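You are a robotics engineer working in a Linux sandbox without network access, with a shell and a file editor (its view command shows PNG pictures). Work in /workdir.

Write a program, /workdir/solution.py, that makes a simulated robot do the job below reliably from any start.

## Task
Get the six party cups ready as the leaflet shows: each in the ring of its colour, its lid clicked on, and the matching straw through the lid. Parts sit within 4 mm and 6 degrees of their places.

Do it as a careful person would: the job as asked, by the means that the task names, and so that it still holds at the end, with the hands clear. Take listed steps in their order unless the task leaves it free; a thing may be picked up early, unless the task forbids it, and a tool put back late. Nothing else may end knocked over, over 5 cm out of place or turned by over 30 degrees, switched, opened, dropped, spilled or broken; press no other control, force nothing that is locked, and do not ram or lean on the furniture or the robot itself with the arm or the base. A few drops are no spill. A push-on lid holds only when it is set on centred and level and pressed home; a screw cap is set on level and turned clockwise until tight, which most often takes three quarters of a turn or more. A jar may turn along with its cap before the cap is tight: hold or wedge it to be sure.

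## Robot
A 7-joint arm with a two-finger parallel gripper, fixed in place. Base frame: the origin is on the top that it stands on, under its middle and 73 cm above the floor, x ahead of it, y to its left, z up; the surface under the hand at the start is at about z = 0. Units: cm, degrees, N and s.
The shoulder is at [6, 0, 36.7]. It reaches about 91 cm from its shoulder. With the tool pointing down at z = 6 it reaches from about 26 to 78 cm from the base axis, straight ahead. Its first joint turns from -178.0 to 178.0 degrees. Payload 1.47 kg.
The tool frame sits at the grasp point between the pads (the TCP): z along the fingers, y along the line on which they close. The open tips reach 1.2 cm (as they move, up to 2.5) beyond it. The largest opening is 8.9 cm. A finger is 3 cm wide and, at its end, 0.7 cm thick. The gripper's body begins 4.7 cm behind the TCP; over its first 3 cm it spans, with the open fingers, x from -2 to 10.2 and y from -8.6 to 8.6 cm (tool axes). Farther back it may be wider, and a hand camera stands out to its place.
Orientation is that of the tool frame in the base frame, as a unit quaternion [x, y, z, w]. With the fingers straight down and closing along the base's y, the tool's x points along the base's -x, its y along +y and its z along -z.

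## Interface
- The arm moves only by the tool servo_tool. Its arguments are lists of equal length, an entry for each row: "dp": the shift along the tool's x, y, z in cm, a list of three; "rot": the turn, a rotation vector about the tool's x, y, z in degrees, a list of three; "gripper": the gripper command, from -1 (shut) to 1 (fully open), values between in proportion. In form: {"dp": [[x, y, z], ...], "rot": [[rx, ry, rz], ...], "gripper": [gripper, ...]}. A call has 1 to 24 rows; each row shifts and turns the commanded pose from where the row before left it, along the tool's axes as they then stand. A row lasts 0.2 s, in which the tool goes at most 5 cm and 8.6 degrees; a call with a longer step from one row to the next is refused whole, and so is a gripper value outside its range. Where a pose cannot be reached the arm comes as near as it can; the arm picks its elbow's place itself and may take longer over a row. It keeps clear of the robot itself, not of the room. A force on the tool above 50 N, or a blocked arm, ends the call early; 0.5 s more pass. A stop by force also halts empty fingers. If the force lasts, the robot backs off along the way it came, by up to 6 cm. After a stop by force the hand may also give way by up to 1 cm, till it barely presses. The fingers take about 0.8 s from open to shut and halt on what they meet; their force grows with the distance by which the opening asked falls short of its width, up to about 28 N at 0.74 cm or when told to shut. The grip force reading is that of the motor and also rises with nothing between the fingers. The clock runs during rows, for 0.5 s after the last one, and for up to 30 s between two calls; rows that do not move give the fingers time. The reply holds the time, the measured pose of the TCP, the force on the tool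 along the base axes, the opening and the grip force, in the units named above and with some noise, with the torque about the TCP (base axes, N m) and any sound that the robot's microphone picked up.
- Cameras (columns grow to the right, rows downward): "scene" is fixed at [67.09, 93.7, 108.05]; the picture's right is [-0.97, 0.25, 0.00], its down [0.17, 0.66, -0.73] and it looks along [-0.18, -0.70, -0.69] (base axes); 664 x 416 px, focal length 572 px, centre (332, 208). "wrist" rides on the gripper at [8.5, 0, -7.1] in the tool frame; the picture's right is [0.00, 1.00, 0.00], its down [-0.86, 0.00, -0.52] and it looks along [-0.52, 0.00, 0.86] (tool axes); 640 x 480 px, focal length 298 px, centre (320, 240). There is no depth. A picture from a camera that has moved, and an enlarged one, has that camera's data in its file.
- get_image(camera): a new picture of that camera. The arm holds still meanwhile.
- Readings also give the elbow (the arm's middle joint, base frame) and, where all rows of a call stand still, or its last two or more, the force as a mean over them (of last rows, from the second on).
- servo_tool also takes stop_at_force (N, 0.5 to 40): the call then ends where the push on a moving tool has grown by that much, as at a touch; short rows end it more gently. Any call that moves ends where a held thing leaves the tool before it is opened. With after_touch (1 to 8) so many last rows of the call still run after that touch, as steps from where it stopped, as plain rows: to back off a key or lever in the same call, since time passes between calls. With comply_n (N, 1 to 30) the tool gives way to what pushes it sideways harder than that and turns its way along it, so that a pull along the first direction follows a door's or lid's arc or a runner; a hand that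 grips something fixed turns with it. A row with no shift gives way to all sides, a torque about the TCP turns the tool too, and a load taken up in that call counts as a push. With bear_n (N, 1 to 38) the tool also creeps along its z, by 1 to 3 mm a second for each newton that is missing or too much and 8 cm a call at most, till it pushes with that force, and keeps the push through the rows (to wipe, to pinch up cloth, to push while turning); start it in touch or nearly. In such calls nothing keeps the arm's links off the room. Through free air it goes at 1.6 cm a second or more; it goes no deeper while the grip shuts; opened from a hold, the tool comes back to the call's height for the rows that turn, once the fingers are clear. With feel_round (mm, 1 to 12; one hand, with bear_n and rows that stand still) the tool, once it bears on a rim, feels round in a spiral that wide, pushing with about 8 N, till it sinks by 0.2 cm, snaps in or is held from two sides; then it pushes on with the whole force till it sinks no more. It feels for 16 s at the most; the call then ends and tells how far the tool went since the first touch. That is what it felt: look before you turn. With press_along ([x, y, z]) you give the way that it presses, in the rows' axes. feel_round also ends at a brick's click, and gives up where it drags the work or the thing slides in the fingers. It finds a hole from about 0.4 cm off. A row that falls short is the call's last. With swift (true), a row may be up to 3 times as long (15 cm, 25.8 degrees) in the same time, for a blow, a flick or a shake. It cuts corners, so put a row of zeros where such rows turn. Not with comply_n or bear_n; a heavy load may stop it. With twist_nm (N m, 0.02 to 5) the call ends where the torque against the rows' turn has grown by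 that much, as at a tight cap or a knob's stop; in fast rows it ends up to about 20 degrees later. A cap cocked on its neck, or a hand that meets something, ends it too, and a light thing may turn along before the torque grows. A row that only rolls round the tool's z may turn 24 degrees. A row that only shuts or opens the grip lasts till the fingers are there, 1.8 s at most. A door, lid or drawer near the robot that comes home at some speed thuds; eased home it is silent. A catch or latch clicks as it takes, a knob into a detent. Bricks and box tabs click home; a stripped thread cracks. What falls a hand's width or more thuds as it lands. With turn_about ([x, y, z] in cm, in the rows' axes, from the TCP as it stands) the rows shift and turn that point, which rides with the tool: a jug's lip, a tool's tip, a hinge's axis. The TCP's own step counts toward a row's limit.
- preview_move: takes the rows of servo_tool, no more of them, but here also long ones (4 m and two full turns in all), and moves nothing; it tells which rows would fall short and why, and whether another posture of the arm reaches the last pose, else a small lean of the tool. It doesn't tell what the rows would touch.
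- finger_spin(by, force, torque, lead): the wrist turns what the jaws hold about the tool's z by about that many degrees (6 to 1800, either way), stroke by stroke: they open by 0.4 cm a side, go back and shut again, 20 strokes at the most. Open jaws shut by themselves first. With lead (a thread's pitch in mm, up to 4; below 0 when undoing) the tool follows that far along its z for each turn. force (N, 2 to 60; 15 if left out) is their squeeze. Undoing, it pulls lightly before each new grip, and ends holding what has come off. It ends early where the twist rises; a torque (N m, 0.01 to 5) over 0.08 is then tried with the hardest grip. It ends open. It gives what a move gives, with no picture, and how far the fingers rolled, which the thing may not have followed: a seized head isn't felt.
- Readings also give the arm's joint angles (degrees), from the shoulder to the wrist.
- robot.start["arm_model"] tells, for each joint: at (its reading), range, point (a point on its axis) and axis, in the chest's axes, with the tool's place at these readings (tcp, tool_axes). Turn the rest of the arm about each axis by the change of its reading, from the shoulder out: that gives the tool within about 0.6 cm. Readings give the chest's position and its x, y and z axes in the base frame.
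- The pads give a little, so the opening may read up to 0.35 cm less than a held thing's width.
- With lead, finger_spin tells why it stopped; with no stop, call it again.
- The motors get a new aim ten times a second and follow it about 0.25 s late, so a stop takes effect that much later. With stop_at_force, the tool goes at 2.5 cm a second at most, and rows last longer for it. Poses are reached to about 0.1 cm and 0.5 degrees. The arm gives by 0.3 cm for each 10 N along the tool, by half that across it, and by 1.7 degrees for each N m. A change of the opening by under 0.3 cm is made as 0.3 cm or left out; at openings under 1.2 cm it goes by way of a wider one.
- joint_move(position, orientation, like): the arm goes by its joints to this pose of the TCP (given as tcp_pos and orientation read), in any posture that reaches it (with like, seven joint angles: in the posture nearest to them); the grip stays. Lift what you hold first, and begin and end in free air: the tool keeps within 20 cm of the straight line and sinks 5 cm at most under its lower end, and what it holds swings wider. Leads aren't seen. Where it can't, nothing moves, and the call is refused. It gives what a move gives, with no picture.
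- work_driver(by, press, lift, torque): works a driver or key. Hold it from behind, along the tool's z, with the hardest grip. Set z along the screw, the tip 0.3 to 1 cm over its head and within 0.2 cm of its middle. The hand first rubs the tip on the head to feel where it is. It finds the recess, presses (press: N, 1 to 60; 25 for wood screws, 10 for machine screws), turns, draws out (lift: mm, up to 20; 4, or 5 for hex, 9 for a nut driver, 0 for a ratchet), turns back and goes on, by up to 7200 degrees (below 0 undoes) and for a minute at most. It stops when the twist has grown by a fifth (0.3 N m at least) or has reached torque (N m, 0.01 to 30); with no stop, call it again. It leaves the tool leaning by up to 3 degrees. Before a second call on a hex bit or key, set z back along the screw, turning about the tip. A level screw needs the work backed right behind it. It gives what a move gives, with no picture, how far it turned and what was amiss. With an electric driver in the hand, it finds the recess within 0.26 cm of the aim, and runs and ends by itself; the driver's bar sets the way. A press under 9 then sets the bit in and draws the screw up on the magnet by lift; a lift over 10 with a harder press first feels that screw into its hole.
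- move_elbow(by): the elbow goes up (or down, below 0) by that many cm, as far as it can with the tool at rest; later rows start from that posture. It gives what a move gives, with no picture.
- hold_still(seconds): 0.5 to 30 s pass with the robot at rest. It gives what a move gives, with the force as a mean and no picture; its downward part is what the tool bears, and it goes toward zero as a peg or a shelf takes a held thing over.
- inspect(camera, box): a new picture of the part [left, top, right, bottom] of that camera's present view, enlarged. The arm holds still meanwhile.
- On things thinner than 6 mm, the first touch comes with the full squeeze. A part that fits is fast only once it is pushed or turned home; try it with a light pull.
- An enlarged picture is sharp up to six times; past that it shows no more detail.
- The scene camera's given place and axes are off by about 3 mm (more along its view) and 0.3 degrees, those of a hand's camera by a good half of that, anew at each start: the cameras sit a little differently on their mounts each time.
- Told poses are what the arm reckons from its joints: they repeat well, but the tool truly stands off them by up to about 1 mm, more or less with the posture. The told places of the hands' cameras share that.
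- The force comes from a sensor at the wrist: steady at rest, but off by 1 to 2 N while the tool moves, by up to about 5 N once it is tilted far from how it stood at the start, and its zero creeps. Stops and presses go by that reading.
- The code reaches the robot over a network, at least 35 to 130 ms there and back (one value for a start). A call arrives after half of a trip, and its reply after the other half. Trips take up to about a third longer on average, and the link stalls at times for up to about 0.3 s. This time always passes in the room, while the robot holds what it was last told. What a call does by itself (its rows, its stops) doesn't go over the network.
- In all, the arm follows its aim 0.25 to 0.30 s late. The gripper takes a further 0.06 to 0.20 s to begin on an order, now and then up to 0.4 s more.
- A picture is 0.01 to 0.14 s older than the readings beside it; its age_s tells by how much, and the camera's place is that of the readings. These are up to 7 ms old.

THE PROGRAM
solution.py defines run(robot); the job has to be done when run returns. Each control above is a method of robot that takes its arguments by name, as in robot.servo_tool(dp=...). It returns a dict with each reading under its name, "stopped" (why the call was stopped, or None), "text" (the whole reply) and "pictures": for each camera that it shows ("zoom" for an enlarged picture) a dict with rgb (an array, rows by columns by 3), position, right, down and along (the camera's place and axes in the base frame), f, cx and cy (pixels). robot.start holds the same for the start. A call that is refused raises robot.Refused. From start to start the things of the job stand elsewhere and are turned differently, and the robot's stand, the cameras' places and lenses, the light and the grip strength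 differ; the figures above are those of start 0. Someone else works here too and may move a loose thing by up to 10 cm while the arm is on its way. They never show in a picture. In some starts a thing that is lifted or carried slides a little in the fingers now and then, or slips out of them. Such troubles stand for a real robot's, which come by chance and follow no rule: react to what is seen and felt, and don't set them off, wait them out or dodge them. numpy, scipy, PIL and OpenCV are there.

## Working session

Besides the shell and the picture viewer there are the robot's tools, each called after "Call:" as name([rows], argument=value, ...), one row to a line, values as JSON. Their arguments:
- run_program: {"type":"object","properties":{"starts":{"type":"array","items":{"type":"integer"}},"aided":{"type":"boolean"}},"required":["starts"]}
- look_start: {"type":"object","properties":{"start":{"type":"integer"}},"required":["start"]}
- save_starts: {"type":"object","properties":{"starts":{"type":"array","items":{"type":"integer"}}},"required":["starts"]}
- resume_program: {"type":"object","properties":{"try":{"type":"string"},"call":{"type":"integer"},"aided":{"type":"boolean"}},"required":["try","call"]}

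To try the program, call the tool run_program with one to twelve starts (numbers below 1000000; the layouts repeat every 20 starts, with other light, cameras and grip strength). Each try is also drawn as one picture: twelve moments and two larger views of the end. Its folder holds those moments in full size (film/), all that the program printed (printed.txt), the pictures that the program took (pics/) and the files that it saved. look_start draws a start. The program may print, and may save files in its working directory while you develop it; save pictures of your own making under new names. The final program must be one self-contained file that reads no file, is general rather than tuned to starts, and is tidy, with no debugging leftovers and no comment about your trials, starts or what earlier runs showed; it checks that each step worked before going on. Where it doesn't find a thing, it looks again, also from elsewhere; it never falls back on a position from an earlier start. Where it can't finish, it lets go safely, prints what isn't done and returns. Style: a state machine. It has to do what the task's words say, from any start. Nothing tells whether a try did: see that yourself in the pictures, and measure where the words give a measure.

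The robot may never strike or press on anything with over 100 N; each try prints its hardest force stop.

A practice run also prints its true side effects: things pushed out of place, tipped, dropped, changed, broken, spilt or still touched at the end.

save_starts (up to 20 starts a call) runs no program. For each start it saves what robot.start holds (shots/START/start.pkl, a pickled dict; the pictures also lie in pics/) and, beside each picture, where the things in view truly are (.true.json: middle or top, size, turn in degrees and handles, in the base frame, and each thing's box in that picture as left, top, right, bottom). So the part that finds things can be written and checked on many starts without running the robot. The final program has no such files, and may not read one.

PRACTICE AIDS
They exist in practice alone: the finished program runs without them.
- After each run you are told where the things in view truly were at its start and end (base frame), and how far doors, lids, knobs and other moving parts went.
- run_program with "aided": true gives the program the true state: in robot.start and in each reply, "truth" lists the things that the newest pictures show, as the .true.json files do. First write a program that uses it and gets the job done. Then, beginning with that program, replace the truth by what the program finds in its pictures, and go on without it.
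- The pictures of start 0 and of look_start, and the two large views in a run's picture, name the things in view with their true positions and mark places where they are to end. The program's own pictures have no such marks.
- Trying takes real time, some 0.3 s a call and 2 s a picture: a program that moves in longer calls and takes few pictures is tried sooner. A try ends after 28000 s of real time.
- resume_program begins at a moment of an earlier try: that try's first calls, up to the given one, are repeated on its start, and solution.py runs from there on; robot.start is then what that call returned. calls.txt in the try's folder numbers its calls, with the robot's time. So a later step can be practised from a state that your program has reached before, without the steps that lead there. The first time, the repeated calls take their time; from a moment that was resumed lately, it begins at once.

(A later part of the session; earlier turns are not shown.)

```bash
cd /workdir; cat src/c_parts.py
```

```text
# ---------------------------------------------------------------- cups, lids and straws

def cone_edges(view, part, low, high, count, colour, contrast, pale=0.0):
    """Edges of a cone between two (height, radius) pairs: the two sides, then per end its outline
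    and the arc that crosses the cone itself."""
    (h0, r0), (h1, r1) = low, high
    slope = (r1 - r0) / (h1 - h0)
    eye = view.eye.p - part.foot
    eye_height = eye @ part.axis
    toward = eye - eye_height * part.axis
    cosine = (r0 + slope * (eye_height - h0)) / max(np.linalg.norm(toward), 1e-6)
    toward = unit(toward)
    sideways = np.cross(part.axis, toward)
    shares = np.linspace(0.06, 0.94, 17)
    edges = []
    for side in (1, -1):
        c = np.clip(cosine, -1, 1)
        radial = c * toward + side * np.sqrt(1 - c * c) * sideways
        points = part.at(h0 + shares * (h1 - h0)) + np.outer(r0 + shares * (r1 - r0), radial)
        every = np.ones((len(points), 1))
        edges.append(Edge(points, every * (part.axis + slope * radial), every * radial,
                          np.full(len(points), abs(cosine) < 0.97), colour, True, contrast, pale))
    for (height, radius), end in ((low, -1), (high, 1)):
        points, along, radial = circle(part.at(height), part.axis, radius, count)
        front = radial @ toward > cosine
        faced = end * (eye_height - height) > 0
        off = radial if faced else np.tile(end * part.axis, (count, 1))
        edges.append(Edge(points, along, off, front != faced, colour, True, contrast, pale))
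        edges.append(Edge(points, along, radial, front & faced, colour, False, contrast, pale))
    return edges


def cup_edges(view, cup):
    """A cup's outline, its mouth, and as much of its floor as shows through the mouth."""
    height = (view.eye.p - cup.foot) @ cup.axis
    from_above = unit(view.eye.p - cup.top) @ cup.axis > 0.1
    edges = cone_edges(view, cup, (0, CUP_FOOT), (CUP_HEIGHT, CUP_RIM), 48, cup.colour, 0.06, 0.7)
    points, along, radial = circle(cup.top, cup.axis, CUP_RIM - CUP_WALL, 48)
    edges[-1] = Edge(points, along, -radial, np.full(48, from_above), cup.colour, False, 0.06)
    edges[-2].shown &= view.scale(cup.top) > 20 or not from_above
    points, along, radial = circle(cup.at(CUP_FLOOR[1]), cup.axis, CUP_FLOOR[0], 36)
    at_mouth = points + (view.eye.p - points) * (CUP_HEIGHT - CUP_FLOOR[1]) / max(height - CUP_FLOOR[1], 1.0)
    shown = from_above & (np.linalg.norm(at_mouth - cup.top, axis=1) < CUP_RIM - CUP_WALL - 0.12)
    return edges + [Edge(points, along, radial, shown, None, False, 0.025)]


def lid_edges(view, lid):
    """The circles of a lid's profile. Each shows where a face that ends there is turned to the camera."""
    normals = unit(np.diff(LID_PROFILE, axis=0)[:, ::-1] * [1, -1])
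    edges = []
    for index, (radius, height) in list(enumerate(LID_PROFILE))[1:]:
        points, along, radial = circle(lid.at(height), lid.axis, radius, 48 if radius > HUB_RADIUS else 20)
        sight = unit(view.eye.p - points)
        facing = np.c_[np.sum(sight * radial, 1), sight @ lid.axis] @ normals[index - 1:index + 1].T
        shown = (facing.min(1) if (radius, height) == (HUB_RADIUS, LID_DISC) else facing.max(1)) > 0.12
        if radius > HUB_RADIUS:
            climb = (np.linspace(LID_DISC + 0.01, LID_HEIGHT, 5)[:, None] - height) / np.maximum(sight @ lid.axis, 0.05)
            passing = np.cross(points + climb[..., None] * sight - lid.foot, lid.axis)
            shown &= np.linalg.norm(passing, axis=2).min(0) > HUB_RADIUS + 0.15
        if HUB_RADIUS > radius > 0.6 and view.scale(lid.top) < 14:
            shown[:] = False
        edges.append(Edge(points, along, radial, shown, None, False, 0.03 if radius > HUB_RADIUS else 0.02))
    return edges


def straw_edges(view, straw, swell):
    """A straw's outline and its dark mouths. It may look wider than it is by swell."""
    edges = cone_edges(view, straw, (0, STRAW_RADIUS + swell), (STRAW_LENGTH, STRAW_RADIUS + swell), 8, straw.colour, 0.06, 0.4)[:2]
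    ends = cone_edges(view, straw, (0, STRAW_RADIUS), (STRAW_LENGTH, STRAW_RADIUS), 64, straw.colour, 0.06, 0.35)
    for centre, out, outline in ((straw.foot, -straw.axis, ends[2]), (straw.top, straw.axis, ends[4])):
        sight = unit(view.eye.p - centre)
        points, along, radial = circle(centre, straw.axis, STRAW_BORE, 64)
        lengthwise = np.abs(radial @ unit(sight - (sight @ out) * out)) > 0.6
        outline.shown &= lengthwise & (sight @ out < 0.3)
        edges += [outline, Edge(points[::2], along[::2], radial[::2], lengthwise[::2] & (sight @ out >= 0.3), None, False, 0.04, rising=True)]
    return edges


def part_edges(view, part, swell=0.0):
    if part.kind == "straw":
        return straw_edges(view, part, swell)
    return cup_edges(view, part) if part.kind == "cup" else lid_edges(view, part)


def part_hull(part):
    low, high, length = {"cup": (CUP_FOOT, CUP_RIM, CUP_HEIGHT), "lid": (LID_RADIUS, LID_RADIUS, LID_DISC),
                         "straw": (STRAW_RADIUS, STRAW_RADIUS, STRAW_LENGTH)}[part.kind]
    return np.vstack([circle(part.foot, part.axis, low, 24)[0], circle(part.at(length), part.axis, high, 24)[0]])


def fit_part(views, guess, spread, tilt, spans, pivot=None, frame=np.eye(3), others=(), floor=None):
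    """Refine a part's pose.

    Its point at the height pivot may shift by about spread along the frame's axes, and its axis may
    swing by about tilt. Other parts may hide it, and so does all that lies under the height floor.
    """
    pivot = guess.length / 2 if pivot is None else pivot
    swings = np.array(across(guess.axis))

    def at(x):
        axis = unit(guess.axis + np.radians(x[3:5]) @ swings)
        return guess.placed(guess.at(pivot) + frame @ x[:3] - pivot * axis, axis)

    def shape(x, view):
        return part_edges(view, at(x), *x[5:])

    def visible(x, view):
        edges = shape(x, view)
        for edge in edges:
            if floor is not None:
                edge.shown = edge.shown & (edge.points[:, 2] > floor)
            if others:
                edge.shown = edge.shown & ~hidden_by(view, edge.points, others)
        return edges

    straw = guess.kind == "straw"
    spreads = np.r_[np.broadcast_to(spread, 3), tilt, tilt, [0.1] * straw]
    x, score = fit_edges(views, shape, 0 * spreads, spreads, spans, visible, enough=0.1 if straw and floor else 0.25)
    part = at(x)
    part.score = score
    return part


def pixels(view, part, spans):
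    """Search spans given in cm, as pixels at a part."""
    return np.maximum(np.array(spans) * view.scale(part.middle), 2)


def straw_shade(view, straw, points):
    """How surely the picture has a straw's colour at points along its line, taken over its width."""
    sideways = unit(np.cross(straw.axis, view.eye.p - straw.middle))
    rgb = sample(view.rgb, view.project(points[:, None] + np.outer(np.linspace(-0.22, 0.22, 11), sideways))).mean(1)
    return shade_of(cv2.cvtColor(cv2.blur(rgb[None], (3, 1)), cv2.COLOR_RGB2HSV)[0], straw.colour, 1.3)


def ends_agree(view, straw):
    """How well a straw's colour runs up to its two ends and no farther, from -1 to 1."""
    total, steps = 0.0, np.arange(0.15, 0.9, 0.05)
    for centre, out in ((straw.foot, -straw.axis), (straw.top, straw.axis)):
        sight = unit(view.eye.p - centre)
        way, rim = unit(out - (out @ sight) * sight), STRAW_RADIUS * (out @ sight)
        inside, beyond = (straw_shade(view, straw, centre + np.outer(each, way)) for each in (-rim - steps, abs(rim) + steps))
        total += (inside.mean() - beyond.mean()) / 2
    return total


def upper_end(view, held):
    """The height along a held straw's axis up to which its colour runs in the picture."""
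    straw, heights = held.carried_by(view.tool), STRAW_LENGTH + np.arange(-1.8, 2.8, 0.05)
    return heights[np.cumsum(straw_shade(view, straw, straw.at(heights)) - 0.4).argmax()]


def fit_held(view, guess):
    """How a part sits in the fingers, where it may have swung or slid."""
    tool, straw = view.tool, guess.kind == "straw"
    pivot = float(np.clip((tool.to_base(1.2 * EZ) - guess.foot) @ guess.axis, 0, guess.length))
    spread, tilt, spans = ((0.15, 0.1, 0.3), 3, (0.35, 0.2, 0, 0)) if straw else ((0.4, 0.15, 0.4), 4, (0.6, 0.35, 0.2, 0, 0))

    def refit(part):
        return fit_part([view], part, spread, tilt, pixels(view, part, spans), pivot, tool.R)

    def merit(part):
        return part.score + (0.6 * ends_agree(view, part) if straw else 0.0)

    def swings(part, axis, angles):
        return [part.swung(part.top if straw else part.at(pivot), angle * axis) for angle in angles]

    def slides(part, way, lengths):
        return [part.placed(part.foot + length * way, part.axis) for length in lengths]

    def better(best, starts):
        rival = max(map(refit, starts), key=merit)
        return max(refit(rival), rival, key=merit) if merit(rival) > merit(best) + (0.15 if straw else 0.08) else best

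    best, closing = refit(guess), tool.R[:, 1]
    sideways = unit(np.cross(guess.axis, closing))
    if straw:
        best = better(best, swings(guess, closing, np.arange(-30, 31, 2.5)))
        sight, lengths = unit(view.eye.p - best.foot), np.arange(-1.2, 3.7, 0.4)
        feet = best.foot + np.outer(lengths, sight) / max(sight @ best.axis, 0.5)
        return better(best, [best.placed(foot, top - foot) for foot, top in zip(feet, best.at(STRAW_LENGTH + lengths))])
    best = better(best, swings(guess, closing, (-30, -20, -10, 10, 20, 30)))
    shifts = (-1.6, -0.8, 0.8, 1.6)
    return better(best, slides(best, best.axis, shifts) + slides(best, sideways, shifts) + swings(best, sideways, (-10, 10)))


def peaks(response, least, spacing, most):
    """Indices of the highest separate peaks of a map."""
    size = 2 * int(spacing) + 1
    top = (response >= cv2.dilate(response, np.ones((size, size), np.uint8))) & (response > least)
    return sorted(zip(*np.nonzero(top)), key=lambda index: -response[index])[:most]


def distinct(parts, spacing):
    """The best of each group of fits that lie at one place."""
    kept = []
    for part in sorted(parts, key=lambda part: -part.score):
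        if all(np.linalg.norm(part.middle - other.middle) > spacing for other in kept):
            kept.append(part)
    return kept


def colour_fill(view, part):
    """The share of a part's visible outline that has its colour."""
    inside = view.outline([part_hull(part)]) * view.free
    for colour in COLOURS:
        if colour != part.colour:
            inside = inside * (1 - view.shade(colour))
    return float((inside * view.shade(part.colour)).sum() / max(inside.sum(), 1))


def blobs(view, colour, thickness, ignore=None):
    """The middle and the area of each patch of a colour that is thicker than this, in pixels."""
    mask = np.uint8(view.shade(colour) * view.free > 0.5)
    if ignore is not None:
        mask &= 1 - ignore
    mask = cv2.morphologyEx(mask, cv2.MORPH_CLOSE, disc_kernel(0.15 * view.f / view.eye.p[2]))
    mask = cv2.morphologyEx(mask, cv2.MORPH_OPEN, disc_kernel(thickness / 2))
    moments = [cv2.moments(cv2.convexHull(c)) for c in cv2.findContours(mask, cv2.RETR_EXTERNAL, cv2.CHAIN_APPROX_SIMPLE)[0]]
    return [(np.array([m["m10"], m["m01"]]) / m["m00"] + 0.5, m["m00"]) for m in moments if m["m00"] > 60]


def detect_cups(view, colour, ignore=None):
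    """Cups of a colour that stand on the table."""
    cups = []
    for centroid, area in blobs(view, colour, 0.7 * view.f / view.eye.p[2], ignore):
        middle = view.on_level(centroid, 5.6)
        if reach(middle) < 105 and 12 < area / view.scale(middle) ** 2 < 90:
            guess = Part("cup", colour, np.r_[middle[:2], 0.5], EZ)
            cup = fit_part([view], guess, (1.5, 1.5, 0.15), 8, pixels(view, guess, (1.3, 0.8, 0.4, 0.2, 0)))
            cup.score *= float(ramp(colour_fill(view, cup), 0.4, 0.75))
            cups.append(cup)
    return cups


def lid_response(view, grid, step):
    """How much the picture looks like a white disc with a dark hole at each point of a level grid."""
    white = np.log(cv2.GaussianBlur(view.rgb.min(2), (0, 0), 0.8) + 0.02)
    uv = view.project(grid)
    free = sample(view.free, uv)
    level = sample(white, uv) * free

    def mean(inner, outer):
        kernel = annulus(inner, outer, step)
        return convolve(level, kernel) / np.maximum(convolve(free, kernel), 0.05)

    disc = mean(2.0, 2.9)
    hole = sample(white, view.project(grid + (LID_HEIGHT - LID_DISC - 0.15) * EZ))
    hole = cv2.erode(hole, np.ones((3, 3), np.uint8))
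    grey = convolve(sample(view.shade("grey"), uv), annulus(0, 2.8, step))
    return (np.clip(disc - mean(3.3, 4.0), 0, 0.6) * np.clip(disc - hole + 0.1, 0, 0.6) * ramp(grey, 0.5, 0.8)
            * (convolve(free, annulus(0, 3.4, step)) > 0.75)).astype(np.float32)


def detect_lids(view, centre, half, foot=MAT_TOP, others=(), most=9):
    """Lids that lie right side up at about this height, in a square round a point."""
    step = 0.3
    grid = level_grid(centre, half + 4, step, foot + LID_DISC)
    lids = []
    for index in peaks(lid_response(view, grid, step), 0.03, 2 / step, most):
        guess = Part("lid", None, np.r_[grid[index][:2], foot], EZ)
        if unit(view.eye.p - guess.foot)[2] > 0.6:
            lids.append(fit_part([view], guess, (0.6, 0.6, 0.1), 4, pixels(view, guess, (0.45, 0.3, 0, 0)), others=others))
    return lids


def straw_response(views, colour, grid, foot=MAT_TOP, floor=RACK_TOP):
    """How much the pictures look as if a straw of this colour stood at each point of a level grid."""
    top = foot + STRAW_LENGTH
    probes = [(z, 1.0) for z in np.linspace(floor + 0.4, top - 0.2, 10)] + [(top + 1.6, -0.7), (floor - 1.8, -0.7)]
    hits, seen = 0, 0
    for view in views:
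        thin = cv2.dilate(view.streaks(colour, 1.6 * view.f / max(view.eye.p[2] - top, 10)), disc_kernel(1))
        for z, weight in probes:
            uv = view.project(grid + z * EZ)
            free = sample(view.free, uv)
            hits = hits + weight * free * sample(thin, uv)
            seen = seen + max(weight, 0) * free
    return cv2.GaussianBlur((hits / (seen + 3)).astype(np.float32), (0, 0), 0.7)


def search_rack(views, centre, half, step=0.35):
    """The row of six straws: the rack's pose, with its yaw leading away from the robot, and the straws."""
    grid = level_grid(centre, half, step, 0.0)
    responses = np.array([straw_response(views, colour, grid) for colour in COLOURS])
    places = (np.arange(6) - 2.5) * RACK_PITCH
    anyone = cv2.dilate(responses.max(0), disc_kernel(1))
    rack = Fixture(np.asarray(centre[:2], float), 0.0)
    for yaw in range(0, 180, 2):
        total = sum(shifted(anyone, place * heading(yaw + 90) / step) for place in places) / 6
        peak = np.unravel_index(total.argmax(), total.shape)
        if total[peak] > rack.score:
            rack = Fixture(grid[peak][:2], yaw if heading(yaw) @ (grid[peak] - SHOULDER) > 0 else yaw - 180, total[peak])
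    masks = [np.linalg.norm(grid - rack.at(0, place, 0), axis=2) < 1.2 for place in places]
    merits = np.array([[(response * mask).max() for mask in masks] for response in responses])
    straws = []
    for row, column in zip(*linear_sum_assignment(-merits)):
        peak = np.unravel_index((responses[row] * masks[column] + 1e-3 * masks[column]).argmax(), anyone.shape)
        straws.append(Part("straw", COLOURS[row], grid[peak] + MAT_TOP * EZ, EZ, float(merits[row, column])))
    return rack, straws


# ---------------------------------------------------------------- parts that lie anyhow

def on_table(point):
    return reach(point) < 100 and -1.0 < point[2] < 20


def fit_anyhow(views, guesses, others):
    """The best of some guesses at a part, fitted to those pictures that show it."""
    fits = []
    for guess in guesses:
        showing = [view for view in views if view.sees(part_hull(guess)).mean() > 0.5]
        if len(showing) > 1:
            near = [other for other in others if apart(other.middle, guess.middle) < 16]
            rough = fit_part(showing, guess, 1.0, 12, pixels(showing[0], guess, (1.2, 0.8, 0.5, 0.3)), others=near)
            fits.append(fit_part(showing, rough, 0.5, 6, pixels(showing[0], guess, (0.4, 0.25, 0, 0)), others=near))
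            if guess.colour:
                fits[-1].score *= float(ramp(np.median([colour_fill(view, fits[-1]) for view in showing]), 0.3, 0.65))
    return [max(fits, key=lambda part: part.score)] if fits else []


def find_cups(views, colour, others):
    """Cups of a colour in any pose, from where the lines of sight to its patches cross."""
    sights = [(view, unit(view.ray(centroid))) for view in views
              for centroid, _ in blobs(view, colour, 1.6 * view.f / view.eye.p[2])]
    crossings = []
    for (one, a), (other, b) in combinations(sights, 2):
        if one is not other and angle_between(a, b) > 8:
            s, t = np.linalg.lstsq(np.c_[a, -b], other.eye.p - one.eye.p, rcond=None)[0]
            ends = np.array([one.eye.p + s * a, other.eye.p + t * b])
            miss = np.linalg.norm(ends[0] - ends[1])
            if miss < 2.5 and on_table(ends.mean(0)):
                crossings.append(Part("cup", colour, ends.mean(0) - CUP_HEIGHT / 2 * EZ, EZ, -miss))
    axes = np.array([EZ, -EZ] + [np.cos(rise) * heading(yaw) + np.sin(rise) * EZ
                                 for rise in (-0.5, 0.08, 0.6, 1.1) for yaw in range(0, 360, 15)])
    cups = []
    for crossing in distinct(crossings, 1.5)[:8]:
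        guesses = [crossing.placed(crossing.middle - CUP_HEIGHT / 2 * axis, axis) for axis in axes]
        hulls = crossing.middle + 0.9 * (np.array([part_hull(guess) for guess in guesses]) - crossing.middle)
        cover = sum(sample(view.shade(colour), view.project(hulls)).mean(1) for view in views)
        best = [guesses[index] for index in np.argsort(-cover)[:2]]
        cups += fit_anyhow(views, best + [best[0].flipped(), crossing], others)
    return cups


def find_straws(views, colour, others):
    """Straws of a colour in any pose, from where the planes of sight to its streaks cross."""
    streaks = {view: view.streaks(colour, 2.2 * view.f / view.eye.p[2]) * view.free for view in views}
    planes = []
    for view, streak in streaks.items():
        count, labels, stats, _ = cv2.connectedComponentsWithStats(np.uint8(streak > 0.4))
        for label in 1 + np.argsort(-stats[1:, cv2.CC_STAT_AREA])[:5]:
            line = cv2.fitLine(np.float32(np.argwhere(labels == label)[:, ::-1] + 0.5), cv2.DIST_WELSCH, 3, 0.01, 0.01).ravel()
            planes.append((view, unit(np.cross(view.ray(line[2:]), view.ray(line[2:] + 20 * line[:2])))))
    ticks, window = np.arange(-60, 60, 0.25), np.ones(int(4 * STRAW_LENGTH))
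    guesses = []
    for (one, a), (other, b) in combinations(planes, 2):
        axis = np.cross(a, b)
        if one is not other and np.linalg.norm(axis) > 0.15:
            axis = unit(axis) * np.sign(axis[2])
            point = np.linalg.solve([a, b, axis], [a @ one.eye.p, b @ other.eye.p, axis @ one.on_level(one.centre, 0)])
            cover = sum(sample(streak, view.project(point + np.outer(ticks, axis))) for view, streak in streaks.items())
            sums = np.convolve(cover, window, "valid")
            guesses.append(Part("straw", colour, point + ticks[sums.argmax()] * axis, axis, sums.max()))
    guesses = distinct([guess for guess in guesses if on_table(guess.foot) and on_table(guess.middle)], 1.0)[:3]
    return [straw for guess in guesses for straw in fit_anyhow(views, [guess], others)]


def find_lids(views, centre, half, others):
    """Lids on the table, on the carrier or on its cups, either side up."""
    guesses = []
    for foot in (MAT_TOP, 3.0, CARRIER_TOP, 8.2, RIM_LEVEL, RIM_LEVEL + 2):
        grid = level_grid(centre, half, 0.4, foot + LID_DISC)
        responses = np.sort([lid_response(view, grid, 0.4) for view in views], 0)
        response = cv2.dilate(responses[-1], disc_kernel(1)) * cv2.dilate(responses[-2], disc_kernel(1))
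        response = cv2.GaussianBlur(np.sqrt(response), (0, 0), 1)
        guesses += [Part("lid", None, grid[index] - LID_DISC * EZ, EZ, response[index]) for index in peaks(response, 0.01, 5, 12)]
    known = [other for other in others if other.kind == "lid"]
    guesses = [guess for guess in guesses if all(np.linalg.norm(guess.foot - lid.foot) > 2.8 for lid in known)]
    return [lid for guess in distinct(guesses, 2.0)[:8] for lid in fit_anyhow(views, [guess, guess.flipped()], others)
            if all(np.linalg.norm(lid.foot - other.foot) > 1.5 for other in known)]


# ---------------------------------------------------------------- the leaflet

def leaflet_edge(leaflet, count):
    """The border of the leaflet, a white sheet whose foot is at its centre and that leans toward its yaw."""
    slope = np.radians(LEAFLET_SLOPE)
    way, up = heading(leaflet.yaw + 90), np.cos(slope) * heading(leaflet.yaw) + np.sin(slope) * EZ
    middle = leaflet.at(0, 0, MAT_TOP) + LEAFLET_HEIGHT / 2 * up
    shares = np.linspace(-0.46, 0.46, count)[:, None]
    sides = [(middle + side * depth / 2 * off + shares * length * along, along + 0 * shares, side * off + 0 * shares)
             for along, length, off, depth in ((way, LEAFLET_WIDTH, up, LEAFLET_HEIGHT), (up, LEAFLET_HEIGHT, way, LEAFLET_WIDTH))
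             for side in (1, -1)]
    return Edge(*(np.vstack(column) for column in zip(*sides)), np.ones(4 * count, bool), "grey", False, 0.04)


def search_leaflet(views, rack):
    """The leaflet stands at the back of the table, about in line with the rack."""
    behind, aside = np.meshgrid(np.arange(-4, 24, 0.8), np.arange(-60, 60, 0.8))
    grid = rack.at(behind[..., None], aside[..., None], 0)
    whites = [np.log(cv2.GaussianBlur(view.rgb.min(2), (0, 0), 1.0) + 0.02) for view in views]
    best = Fixture(rack.centre, rack.yaw)
    for yaw in rack.yaw + np.arange(-12, 13, 2):
        border = leaflet_edge(Fixture(np.zeros(2), yaw), 7)
        total, seen = 0, 0
        for view, white in zip(views, whites):
            inner, outer = (view.project(grid[:, :, None] + border.points + side * border.off) for side in (-0.6, 0.6))
            free = sample(view.free, inner) * sample(view.free, outer)
            step = np.clip(sample(white, inner) - sample(white, outer), -0.3, 0.3) * sample(view.shade("grey"), inner)
            total, seen = total + (free * step).sum(2), seen + free.sum(2)
        response = total / (seen + 30)
        peak = np.unravel_index(response.argmax(), response.shape)
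        if response[peak] > best.score:
            best = Fixture(grid[peak][:2], yaw, response[peak])
    x, score = fit_edges(views, lambda x, view: [leaflet_edge(Fixture(x[:2], x[2]), 24)],
                         np.r_[best.centre, best.yaw], (1, 1, 3), (8, 5, 3), pixel=1.0)
    return Fixture(x[:2], x[2], score)
```

```bash
cd /workdir; cat src/d_plan.py
```

```text
# ---------------------------------------------------------------- the arm and what it may hit

class Arm:
    """The arm's kinematics, for many poses at once, in the posture with the elbow up."""

    def __init__(self, start):
        model = start["arm_model"]
        chest = Pose(np.array(start["chest position"]), np.array(start["chest axes"]).T)
        self.rest = np.array(model["at"])
        self.points = chest.to_base(model["point"])
        self.axes = unit(np.array(model["axis"]) @ chest.R.T)
        self.tool = Pose(chest.to_base(model["tcp"]), chest.R @ np.array(model["tool_axes"]).T)
        self.skews = np.array([np.cross(np.eye(3), axis) for axis in self.axes])

    def forward(self, joints):
        """The tool's poses, and a point on each joint's axis with that axis."""
        R, shift = np.tile(np.eye(3), (len(joints), 1, 1)), np.zeros((len(joints), 3))
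        points, axes = [], []
        for point, axis, skew, angle in zip(self.points, self.axes, self.skews, np.radians(joints - self.rest).T):
            points.append(R @ point + shift)
            axes.append(R @ axis)
            R = R @ (np.eye(3) + np.sin(angle)[:, None, None] * skew + (1 - np.cos(angle))[:, None, None] * (skew @ skew))
            shift = points[-1] - R @ point
        return Pose(R @ self.tool.p + shift, R @ self.tool.R), np.stack(points, 1), np.stack(axes, 1)

    def solve(self, poses):
        """Joint angles, joint places and strain for these poses; the strain is endless out of reach."""
        polar = to_polar(poses)
        joints = np.tile([0.0, 10, 0, 120, 0, 50, 0], (len(polar), 1))
        joints[:, 0], joints[:, 6] = polar[:, 1], -polar[:, 3]
        ease = np.array([1, 1, 0.1, 1, 1, 1, 1])
        for _ in range(16):
            tool, points, axes = self.forward(joints)
            miss = np.hstack([poses.p - tool.p, 20 * np.radians(turn_of(poses.R @ tool.R.swapaxes(1, 2)))])
            slopes = np.concatenate([np.cross(axes, tool.p[:, None] - points), 20 * axes], 2) * ease[:, None]
            step = np.degrees(slopes @ np.linalg.solve(slopes.swapaxes(1, 2) @ slopes + np.eye(6), miss[..., None]))[..., 0]
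            joints += ease * step / np.maximum(np.abs(step).max(1, keepdims=True) / 25, 1)
        stretch = np.linalg.norm(points[:, 4] - SHOULDER, axis=1)
        strain = (excess(stretch, 59.5, 63.8) + excess(joints[:, 3], 166, 178) + excess(-joints[:, 1], 45, 65)
                  + excess(np.abs(joints[:, 4]), 30, 110) + excess(np.abs(joints[:, 6]), 140, 170)
                  + excess(np.abs(joints[:, 2]), 5, 40))
        return joints, points, np.where(np.linalg.norm(miss, axis=1) < 0.2, strain, np.inf)


def excess(value, free, limit):
    """A cost that is nil up to free, grows to 2 at the limit and is endless past it."""
    share = np.maximum((value - free) / (limit - free), 0)
    return np.where(share > 1, np.inf, 2 * share ** 2)


def to_polar(poses):
    """Poses as radius and bearing about the first axis, height, the camera's side and the tool's tilt."""
    x, y = (poses.p - SHOULDER)[..., 0], (poses.p - SHOULDER)[..., 1]
    azimuth = np.degrees(np.arctan2(y, x))
    local = turn(np.multiply.outer(-azimuth, EZ)) @ poses.R @ TOOL_DOWN
    up = local[..., 2]
    tilt = unit(np.cross(EZ, up)) * np.degrees(np.arccos(np.clip(up[..., 2:], -1, 1)))
    side = turn_of(turn(-tilt) @ local)[..., 2]
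    return np.stack([np.hypot(x, y), azimuth, poses.p[..., 2], side, tilt[..., 0], tilt[..., 1]], -1)


def from_polar(polar):
    radius, azimuth, z, side, tilt_x, tilt_y = np.moveaxis(np.asarray(polar, float), -1, 0)
    swing = turn(np.multiply.outer(azimuth, EZ))
    tilt = turn(np.stack([tilt_x, tilt_y, 0 * z], -1))
    place = SHOULDER * [1, 1, 0] + radius[..., None] * swing[..., 0] + z[..., None] * EZ
    return Pose(place, swing @ tilt @ turn(np.multiply.outer(side, EZ)) @ TOOL_DOWN)


@dataclass
class Solid:
    """A box of three half sizes, or a cylinder along its z of a radius and a half height."""
    pose: Pose
    half: tuple

    def distance(self, points):
        local = np.abs(self.pose.to_local(points))
        if len(self.half) == 2:
            local = np.stack([np.hypot(local[..., 0], local[..., 1]), local[..., 2]], -1)
        beyond = local - self.half
        return np.linalg.norm(np.maximum(beyond, 0), axis=-1) + np.minimum(beyond.max(-1), 0)


def upright(centre, half, yaw=0.0):
    return Solid(Pose(np.asarray(centre, float), turn(yaw * EZ)), half)


def part_solids(part):
    pieces = {"cup": [(0, CUP_HEIGHT / 2, (CUP_RIM + CUP_FOOT) / 2), (CUP_HEIGHT / 2, CUP_HEIGHT, CUP_RIM)],
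              "lid": [(0, LID_DISC, LID_RADIUS), (LID_DISC, LID_HEIGHT, HUB_RADIUS)],
              "straw": [(0, STRAW_LENGTH, STRAW_RADIUS)]}[part.kind]
    axes = align(EZ, part.axis)
    return [Solid(Pose(part.at((low + high) / 2), axes), (radius, (high - low) / 2)) for low, high, radius in pieces]


STAND = [upright((0.15, 4.2, 8.4), (13.65, 17.3, 1.7)), upright((6, 0, 11.3), (6.8, 1.3)),
         upright((6, 0, 19), (5.8, 9)), upright((6, 0, 35), (8.5, 9)), upright((-10.8, 16.7, 60), (4, 50))]


def hand_balls(gap):
    """Balls (x, y, z, radius) that cover the hand, in the tool frame."""
    tip, half = tip_reach(gap), gap / 2
    finger = [(x, half + 0.4, tip - z, 0.45) for x in (-1.1, 0, 1.1) for z in (0.45, 1.5, 2.5, 3.5)]
    finger += [(x, half + y, tip - z, radius) for x in (-0.6, 0.6)
               for y, z, radius in ((1.1, 4.6, 1.05), (1.8, 5.3, 1.2), (2.6, 6.1, 1.55))]
    finger += [(0, half / 2 + 3.05, tip / 2 - 7.6, 1.8), (0, 2.0, -12, 3.2), (-4.4, 1, -13, 1.7), (-4.4, 1, -15, 1.7)]
    finger += [(0, y, z, 2.25) for y in (1, 3) for z in (-6.7, -9)]
    middle = [(0, 0, z, 4.4) for z in (-14, -17, -21, -25)]
    camera = [(9.1, 0, -8.1, 2.25), (6.8, 0, -10, 1.3), (4.8, 0, -11.6, 1.3)]
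    return np.vstack([finger, np.array(finger) * [1, -1, 1, 1], middle, camera])


def part_balls(part):
    if part.kind == "straw":
        return np.c_[part.at(np.linspace(0.4, STRAW_LENGTH, 16)), np.full(16, 0.45)]
    rings = [(0.45, LID_RADIUS)] if part.kind == "lid" else zip((0.45, 2.3, 4.3, 6.3, 8.1), np.linspace(CUP_FOOT, CUP_RIM, 5))
    centres = np.vstack([circle(part.at(height), part.axis, radius - 0.4, 14)[0] for height, radius in rings])
    return np.c_[centres, np.full(len(centres), 0.45)]


def crowding(poses, balls, solids, wanted, least):
    """For each pose, a cost of the balls' nearness to the solids; endless where they come within least."""
    centres = poses.p[:, None] + balls[:, :3] @ poses.R.swapaxes(1, 2)
    size = (np.linalg.norm(balls[:, :3], axis=1) + balls[:, 3]).max()
    cost = np.zeros(len(centres))
    for solid in solids:
        near = solid.distance(poses.p) < size + wanted
        if near.any():
            cost[near] += excess(-(solid.distance(centres[near]) - balls[:, 3]).min(1), -wanted, -least)
    return cost


# ---------------------------------------------------------------- planning

def nominal_hold(kind, lean, lying=False):
    """A part in the tool frame as it is to be held, with the fingers at this angle to its axis.

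    A straw that lies on something is taken with the pads' lowest corner.
    """
    sine, cosine = np.sin(np.radians(lean)), np.cos(np.radians(lean))
    if kind == "lid":
        aside = np.clip(-2.0 * sine, -0.7, 0.7)
        height, point = LID_DISC + 0.17 + (1.5 - abs(aside)) * abs(sine), (aside, 0, tip_reach(2 * HUB_RADIUS))
    elif kind == "cup":
        height, point = CUP_HEIGHT - 0.6, (0, 0, 0.3)
    elif lying:
        corner = np.array([1.5 * np.sign(lean), 0, tip_reach(2 * STRAW_RADIUS)])
        height, point = STRAW_LENGTH - 1.2, corner - STRAW_RADIUS * np.sign(lean) * np.array([cosine, 0, sine])
    else:
        height, point = STRAW_LENGTH - 1.4, (0, 0, 0.6)
    axis = np.array([sine, 0, -cosine])
    return Part(kind, None, point - height * axis, axis)


def poses_for(held, goal, yaws):
    """Tool poses that make a held part coincide with a goal, with the camera on the side of each yaw."""
    level = align(TOOL_DOWN @ held.axis, EZ) @ TOOL_DOWN
    R = align(EZ, goal.axis) @ turn(np.multiply.outer(yaws, EZ)) @ level
    return Pose(goal.foot - R @ held.foot, R)


def aside_for_look(held, poses):
    """The level shift that brings what is under a held part into the camera's view."""
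    lean = np.degrees(np.arctan2(held.axis[0], -held.axis[2]))
    distance = max({"cup": 3.5, "lid": 4.0, "straw": 2.0}[held.kind] + lean / 11, 0)
    return -distance * unit(np.cross(poses.R[..., 1], -EZ))


def straight(start, end, step=3.5):
    """Poses along a straight line, without the first, with shorter steps at both ends."""
    swing = turn_of(end.R @ start.R.T)
    shares = eased(max(np.linalg.norm(end.p - start.p) / step, np.linalg.norm(swing) / 7))
    return Pose(start.p + np.outer(shares, end.p - start.p), turn(np.outer(shares, swing)) @ start.R)


def eased(steps):
    count = int(np.ceil(steps))
    weights = np.r_[0.5, np.ones(count - 1), 0.5] if count > 1 else np.ones(1)
    return np.cumsum(weights) / weights.sum()


def polar_path(corners):
    """Poses along the lines between polar corners, without the first."""
    rows = []
    for start, end in zip(corners, corners[1:]):
        change = end - start
        length = np.linalg.norm([change[0], np.radians(change[1]) * max(start[0], end[0]), change[2]])
        swing = abs(change[1] + change[3]) + np.linalg.norm(change[4:]) + abs(change[1]) * np.radians(np.hypot(*end[4:]) + np.hypot(*start[4:]))
        if length > 0.01 or swing > 0.01 or not rows:
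            rows.append(start + np.outer(eased(max(length / 3.8, swing / 7.5)), change))
    return from_polar(np.vstack(rows))


@dataclass
class Grasp:
    """How to take a part: the hold, the tool's pose, the way out, and whether the tips go down to what it lies on."""
    part: Part
    hold: Part
    pose: Pose
    way_out: np.ndarray
    grounded: bool
    cost: float

    def follow(self, seen):
        """Adapt to a better measure of the part's pose."""
        R = align(self.pose.R @ self.hold.axis, seen.axis) @ self.pose.R
        self.pose = Pose(seen.foot - R @ self.hold.foot, R)


class Planner:
    """Chooses grasps, viewpoints and routes that the arm reaches with room to spare."""

    def __init__(self, arm, scene):
        self.arm, self.scene = arm, scene
        self.chance = np.random.default_rng(0)
        self.whim = 0.0

    def strain(self, poses):
        """The cost of the arm's posture, and of its forearm's nearness to the tall things."""
        _, points, strain = self.arm.solve(poses)
        forearm = np.stack([points[:, 3] + share * (points[:, 4] - points[:, 3]) for share in (0.4, 0.7, 1.0)], 1)
        for solid in self.scene.furniture():
            strain = strain + excess(-solid.distance(forearm).min(1), -9.0, -6.0)
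        return strain

    def side_cost(self, poses):
        return 0.12 * (to_polar(poses)[:, 3] / 90) ** 2 + self.whim * self.chance.random(len(poses.p))

    def grasp_at(self, part, lean, grounded, solids):
        """The best grasp of a part at this lean."""
        hold = nominal_hold(part.kind, lean, grounded)
        yaws = np.degrees(np.arctan2(part.axis[1], part.axis[0])) + np.arange(0, 360, 7.5)
        poses = poses_for(hold, part, yaws)
        hand, checked = hand_balls(OPENING[part.kind]), poses.moved(0.7 * grounded * EZ)
        cost = np.max([crowding(checked.backed(back), hand, solids, 2.2, 0.3) for back in (0, 2.5, 5, STANDOFF)], 0)
        if part.tilt > 60:
            cost += excess(np.abs(poses.R[:, 2, 1]), 0.0, 0.2 if grounded else 0.7)
        if not np.isfinite(cost.min()):
            return None
        cost += self.side_cost(poses) + self.strain(poses) + self.strain(poses.backed(STANDOFF))
        up, racked = part.axis if part.tilt < 25 else EZ, part.kind == "straw" and part.tilt < 25
        ways = [unit(up - share * (poses.R[..., 2] + up)) for share in ((0.0,) if racked or lean == 0 else (0.0, 1.0, 1.5))]
        loaded = np.vstack([hand_balls(WIDTH[part.kind]), part_balls(hold)])
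        lifts = np.array([np.max([crowding(poses.moved(way * rise), loaded, solids, 2.0, 0.2)
                                  for rise in np.linspace(RACK_TOP + 0.5 if racked else 2.5, STANDOFF, 3)], 0) for way in ways])
        best = int(np.argmin(cost + lifts.min(0)))
        return Grasp(part, hold, poses[best], ways[lifts[:, best].argmin()][best], grounded, float(cost[best] + lifts[:, best].min()))

    def placing(self, held, goal):
        """The best side for the camera while a held part is put at its goal, and the cost of it."""
        yaws = bearing(goal.foot) + np.arange(-165, 166, 7.5)
        poses = poses_for(held, goal, yaws)
        above = poses.moved(self.scene.clear_rise(goal) * EZ)
        look = above.moved(aside_for_look(held, above))
        under = [part for part in self.scene.placed.values() if apart(part.foot, goal.foot) < CUP_RIM]
        hand, solids = hand_balls(OPENING[held.kind]), self.scene.solids(without=under)
        cost = self.side_cost(poses) + np.max([self.strain(each) for each in (poses, above, look)], 0)
        cost += np.max([crowding(each, hand, solids, 2.2, 0.3) for each in (poses, poses.moved(3 * EZ), above, look)], 0)
        cost += crowding(look, part_balls(held), solids, 1.5, 0.5)
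        return yaws[cost.argmin()], float(cost.min())

    def grasp(self, part, goals):
        """The grasp that serves best both for taking a part and for putting it at one of some goals, if any does."""
        solids, fallen = self.scene.solids(without=[part]), part.tilt > 25
        manners = [(part, False)]
        if part.kind == "straw" and fallen:
            manners = [(end, grounded) for end in (part, part.flipped()) for grounded in (False, True)]
        best = None
        for lean in sorted(range(-90, 91, 5) if fallen else range(-60, 61, 5), key=abs):
            for end, grounded in manners:
                price = LEAN_PRICE[part.kind] * (abs(lean) / 20) ** 1.5 + (max(-lean - 25 - 25 * fallen, 0) / 8) ** 2 + grounded
                price += (part.kind == "straw") * 3 * (max(lean - 10, 0) / 10) ** 2
                grasp = None if best and price > best.cost else self.grasp_at(end, lean, grounded, solids)
                if grasp and grasp.cost + price < (best.cost if best else np.inf):
                    grasp.cost += price + min((self.placing(grasp.hold, goal)[1] for goal in goals), default=np.inf)
                    if grasp.cost < (best.cost if best else np.inf):
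                        best = grasp
        return best

    def viewpoint(self, point, distance, side=0.0, lean=0.0, held=None):
        """A pose from which the camera sees a point, as near as can be to this side and lean."""
        sides, leans = (grid.ravel() for grid in np.meshgrid(np.arange(-150, 151, 15), np.arange(-30, 51, 10)))
        R = tool_axes(bearing(point) + sides, leans)
        balls = self.balls(FULL_GAP, held)
        for farther in (0, 5, 10, 16):
            poses = Pose(point - R @ (CAMERA_AT + (distance + farther) * LINE_OF_SIGHT), R)
            cost = ((sides - side) / 70) ** 2 + ((leans - lean) / 22) ** 2 + self.whim * self.chance.random(len(R))
            cost += self.strain(poses) + crowding(poses, balls, self.scene.solids(), 5.0, 2.5)
            if np.isfinite(cost.min()):
                return poses[cost.argmin()]
        raise Trouble("there is no place to look from")

    @staticmethod
    def balls(gap, held):
        return np.vstack([hand_balls(gap), part_balls(held)]) if held else hand_balls(gap)

    def route(self, start, end, gap, held=None):
        """Up, round the robot and down: the lowest such path that keeps well clear."""
        first, last = to_polar(start), to_polar(end)
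        balls, solids = self.balls(gap, held), self.scene.solids()
        ends = min(max(crowding(pose[None], balls, solids, 3.0, -1.0)[0] for pose in (start, end)), 2.0)
        best, best_cost = None, np.inf
        for rise in (None, 0, 3, 6, 10, 14, 19, 25):
            for radii in ((0, 99), (27, 99), (30, 48)):
                corners = [first, last]
                if rise is not None:
                    height = min(max(first[2], last[2]) + rise, max(first[2], last[2], 46))
                    corners[1:1] = [np.r_[np.clip(c[0], *radii), c[1], height, c[3:]] for c in (first, last)]
                path = polar_path(corners)
                dense = Pose(np.vstack([path.p, (path.p[1:] + path.p[:-1]) / 2]), np.vstack([path.R, path.R[1:]]))
                cost = 0.02 * len(path.p) + self.whim * self.chance.random()
                if cost < best_cost:
                    nearness = crowding(dense, balls, solids, 3.0, -1.0)
                    cost += 6 * max(nearness.max() - ends, 0) + 0.6 * nearness.sum()
                if cost < best_cost and np.isfinite(crowding(dense, balls, solids, 1.0, 0.1).max()):
                    cost += self.strain(path).max()
                    if cost < best_cost:
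                        best, best_cost = path, cost
        if best is None:
            raise Trouble("there is no clear route")
        return best
```

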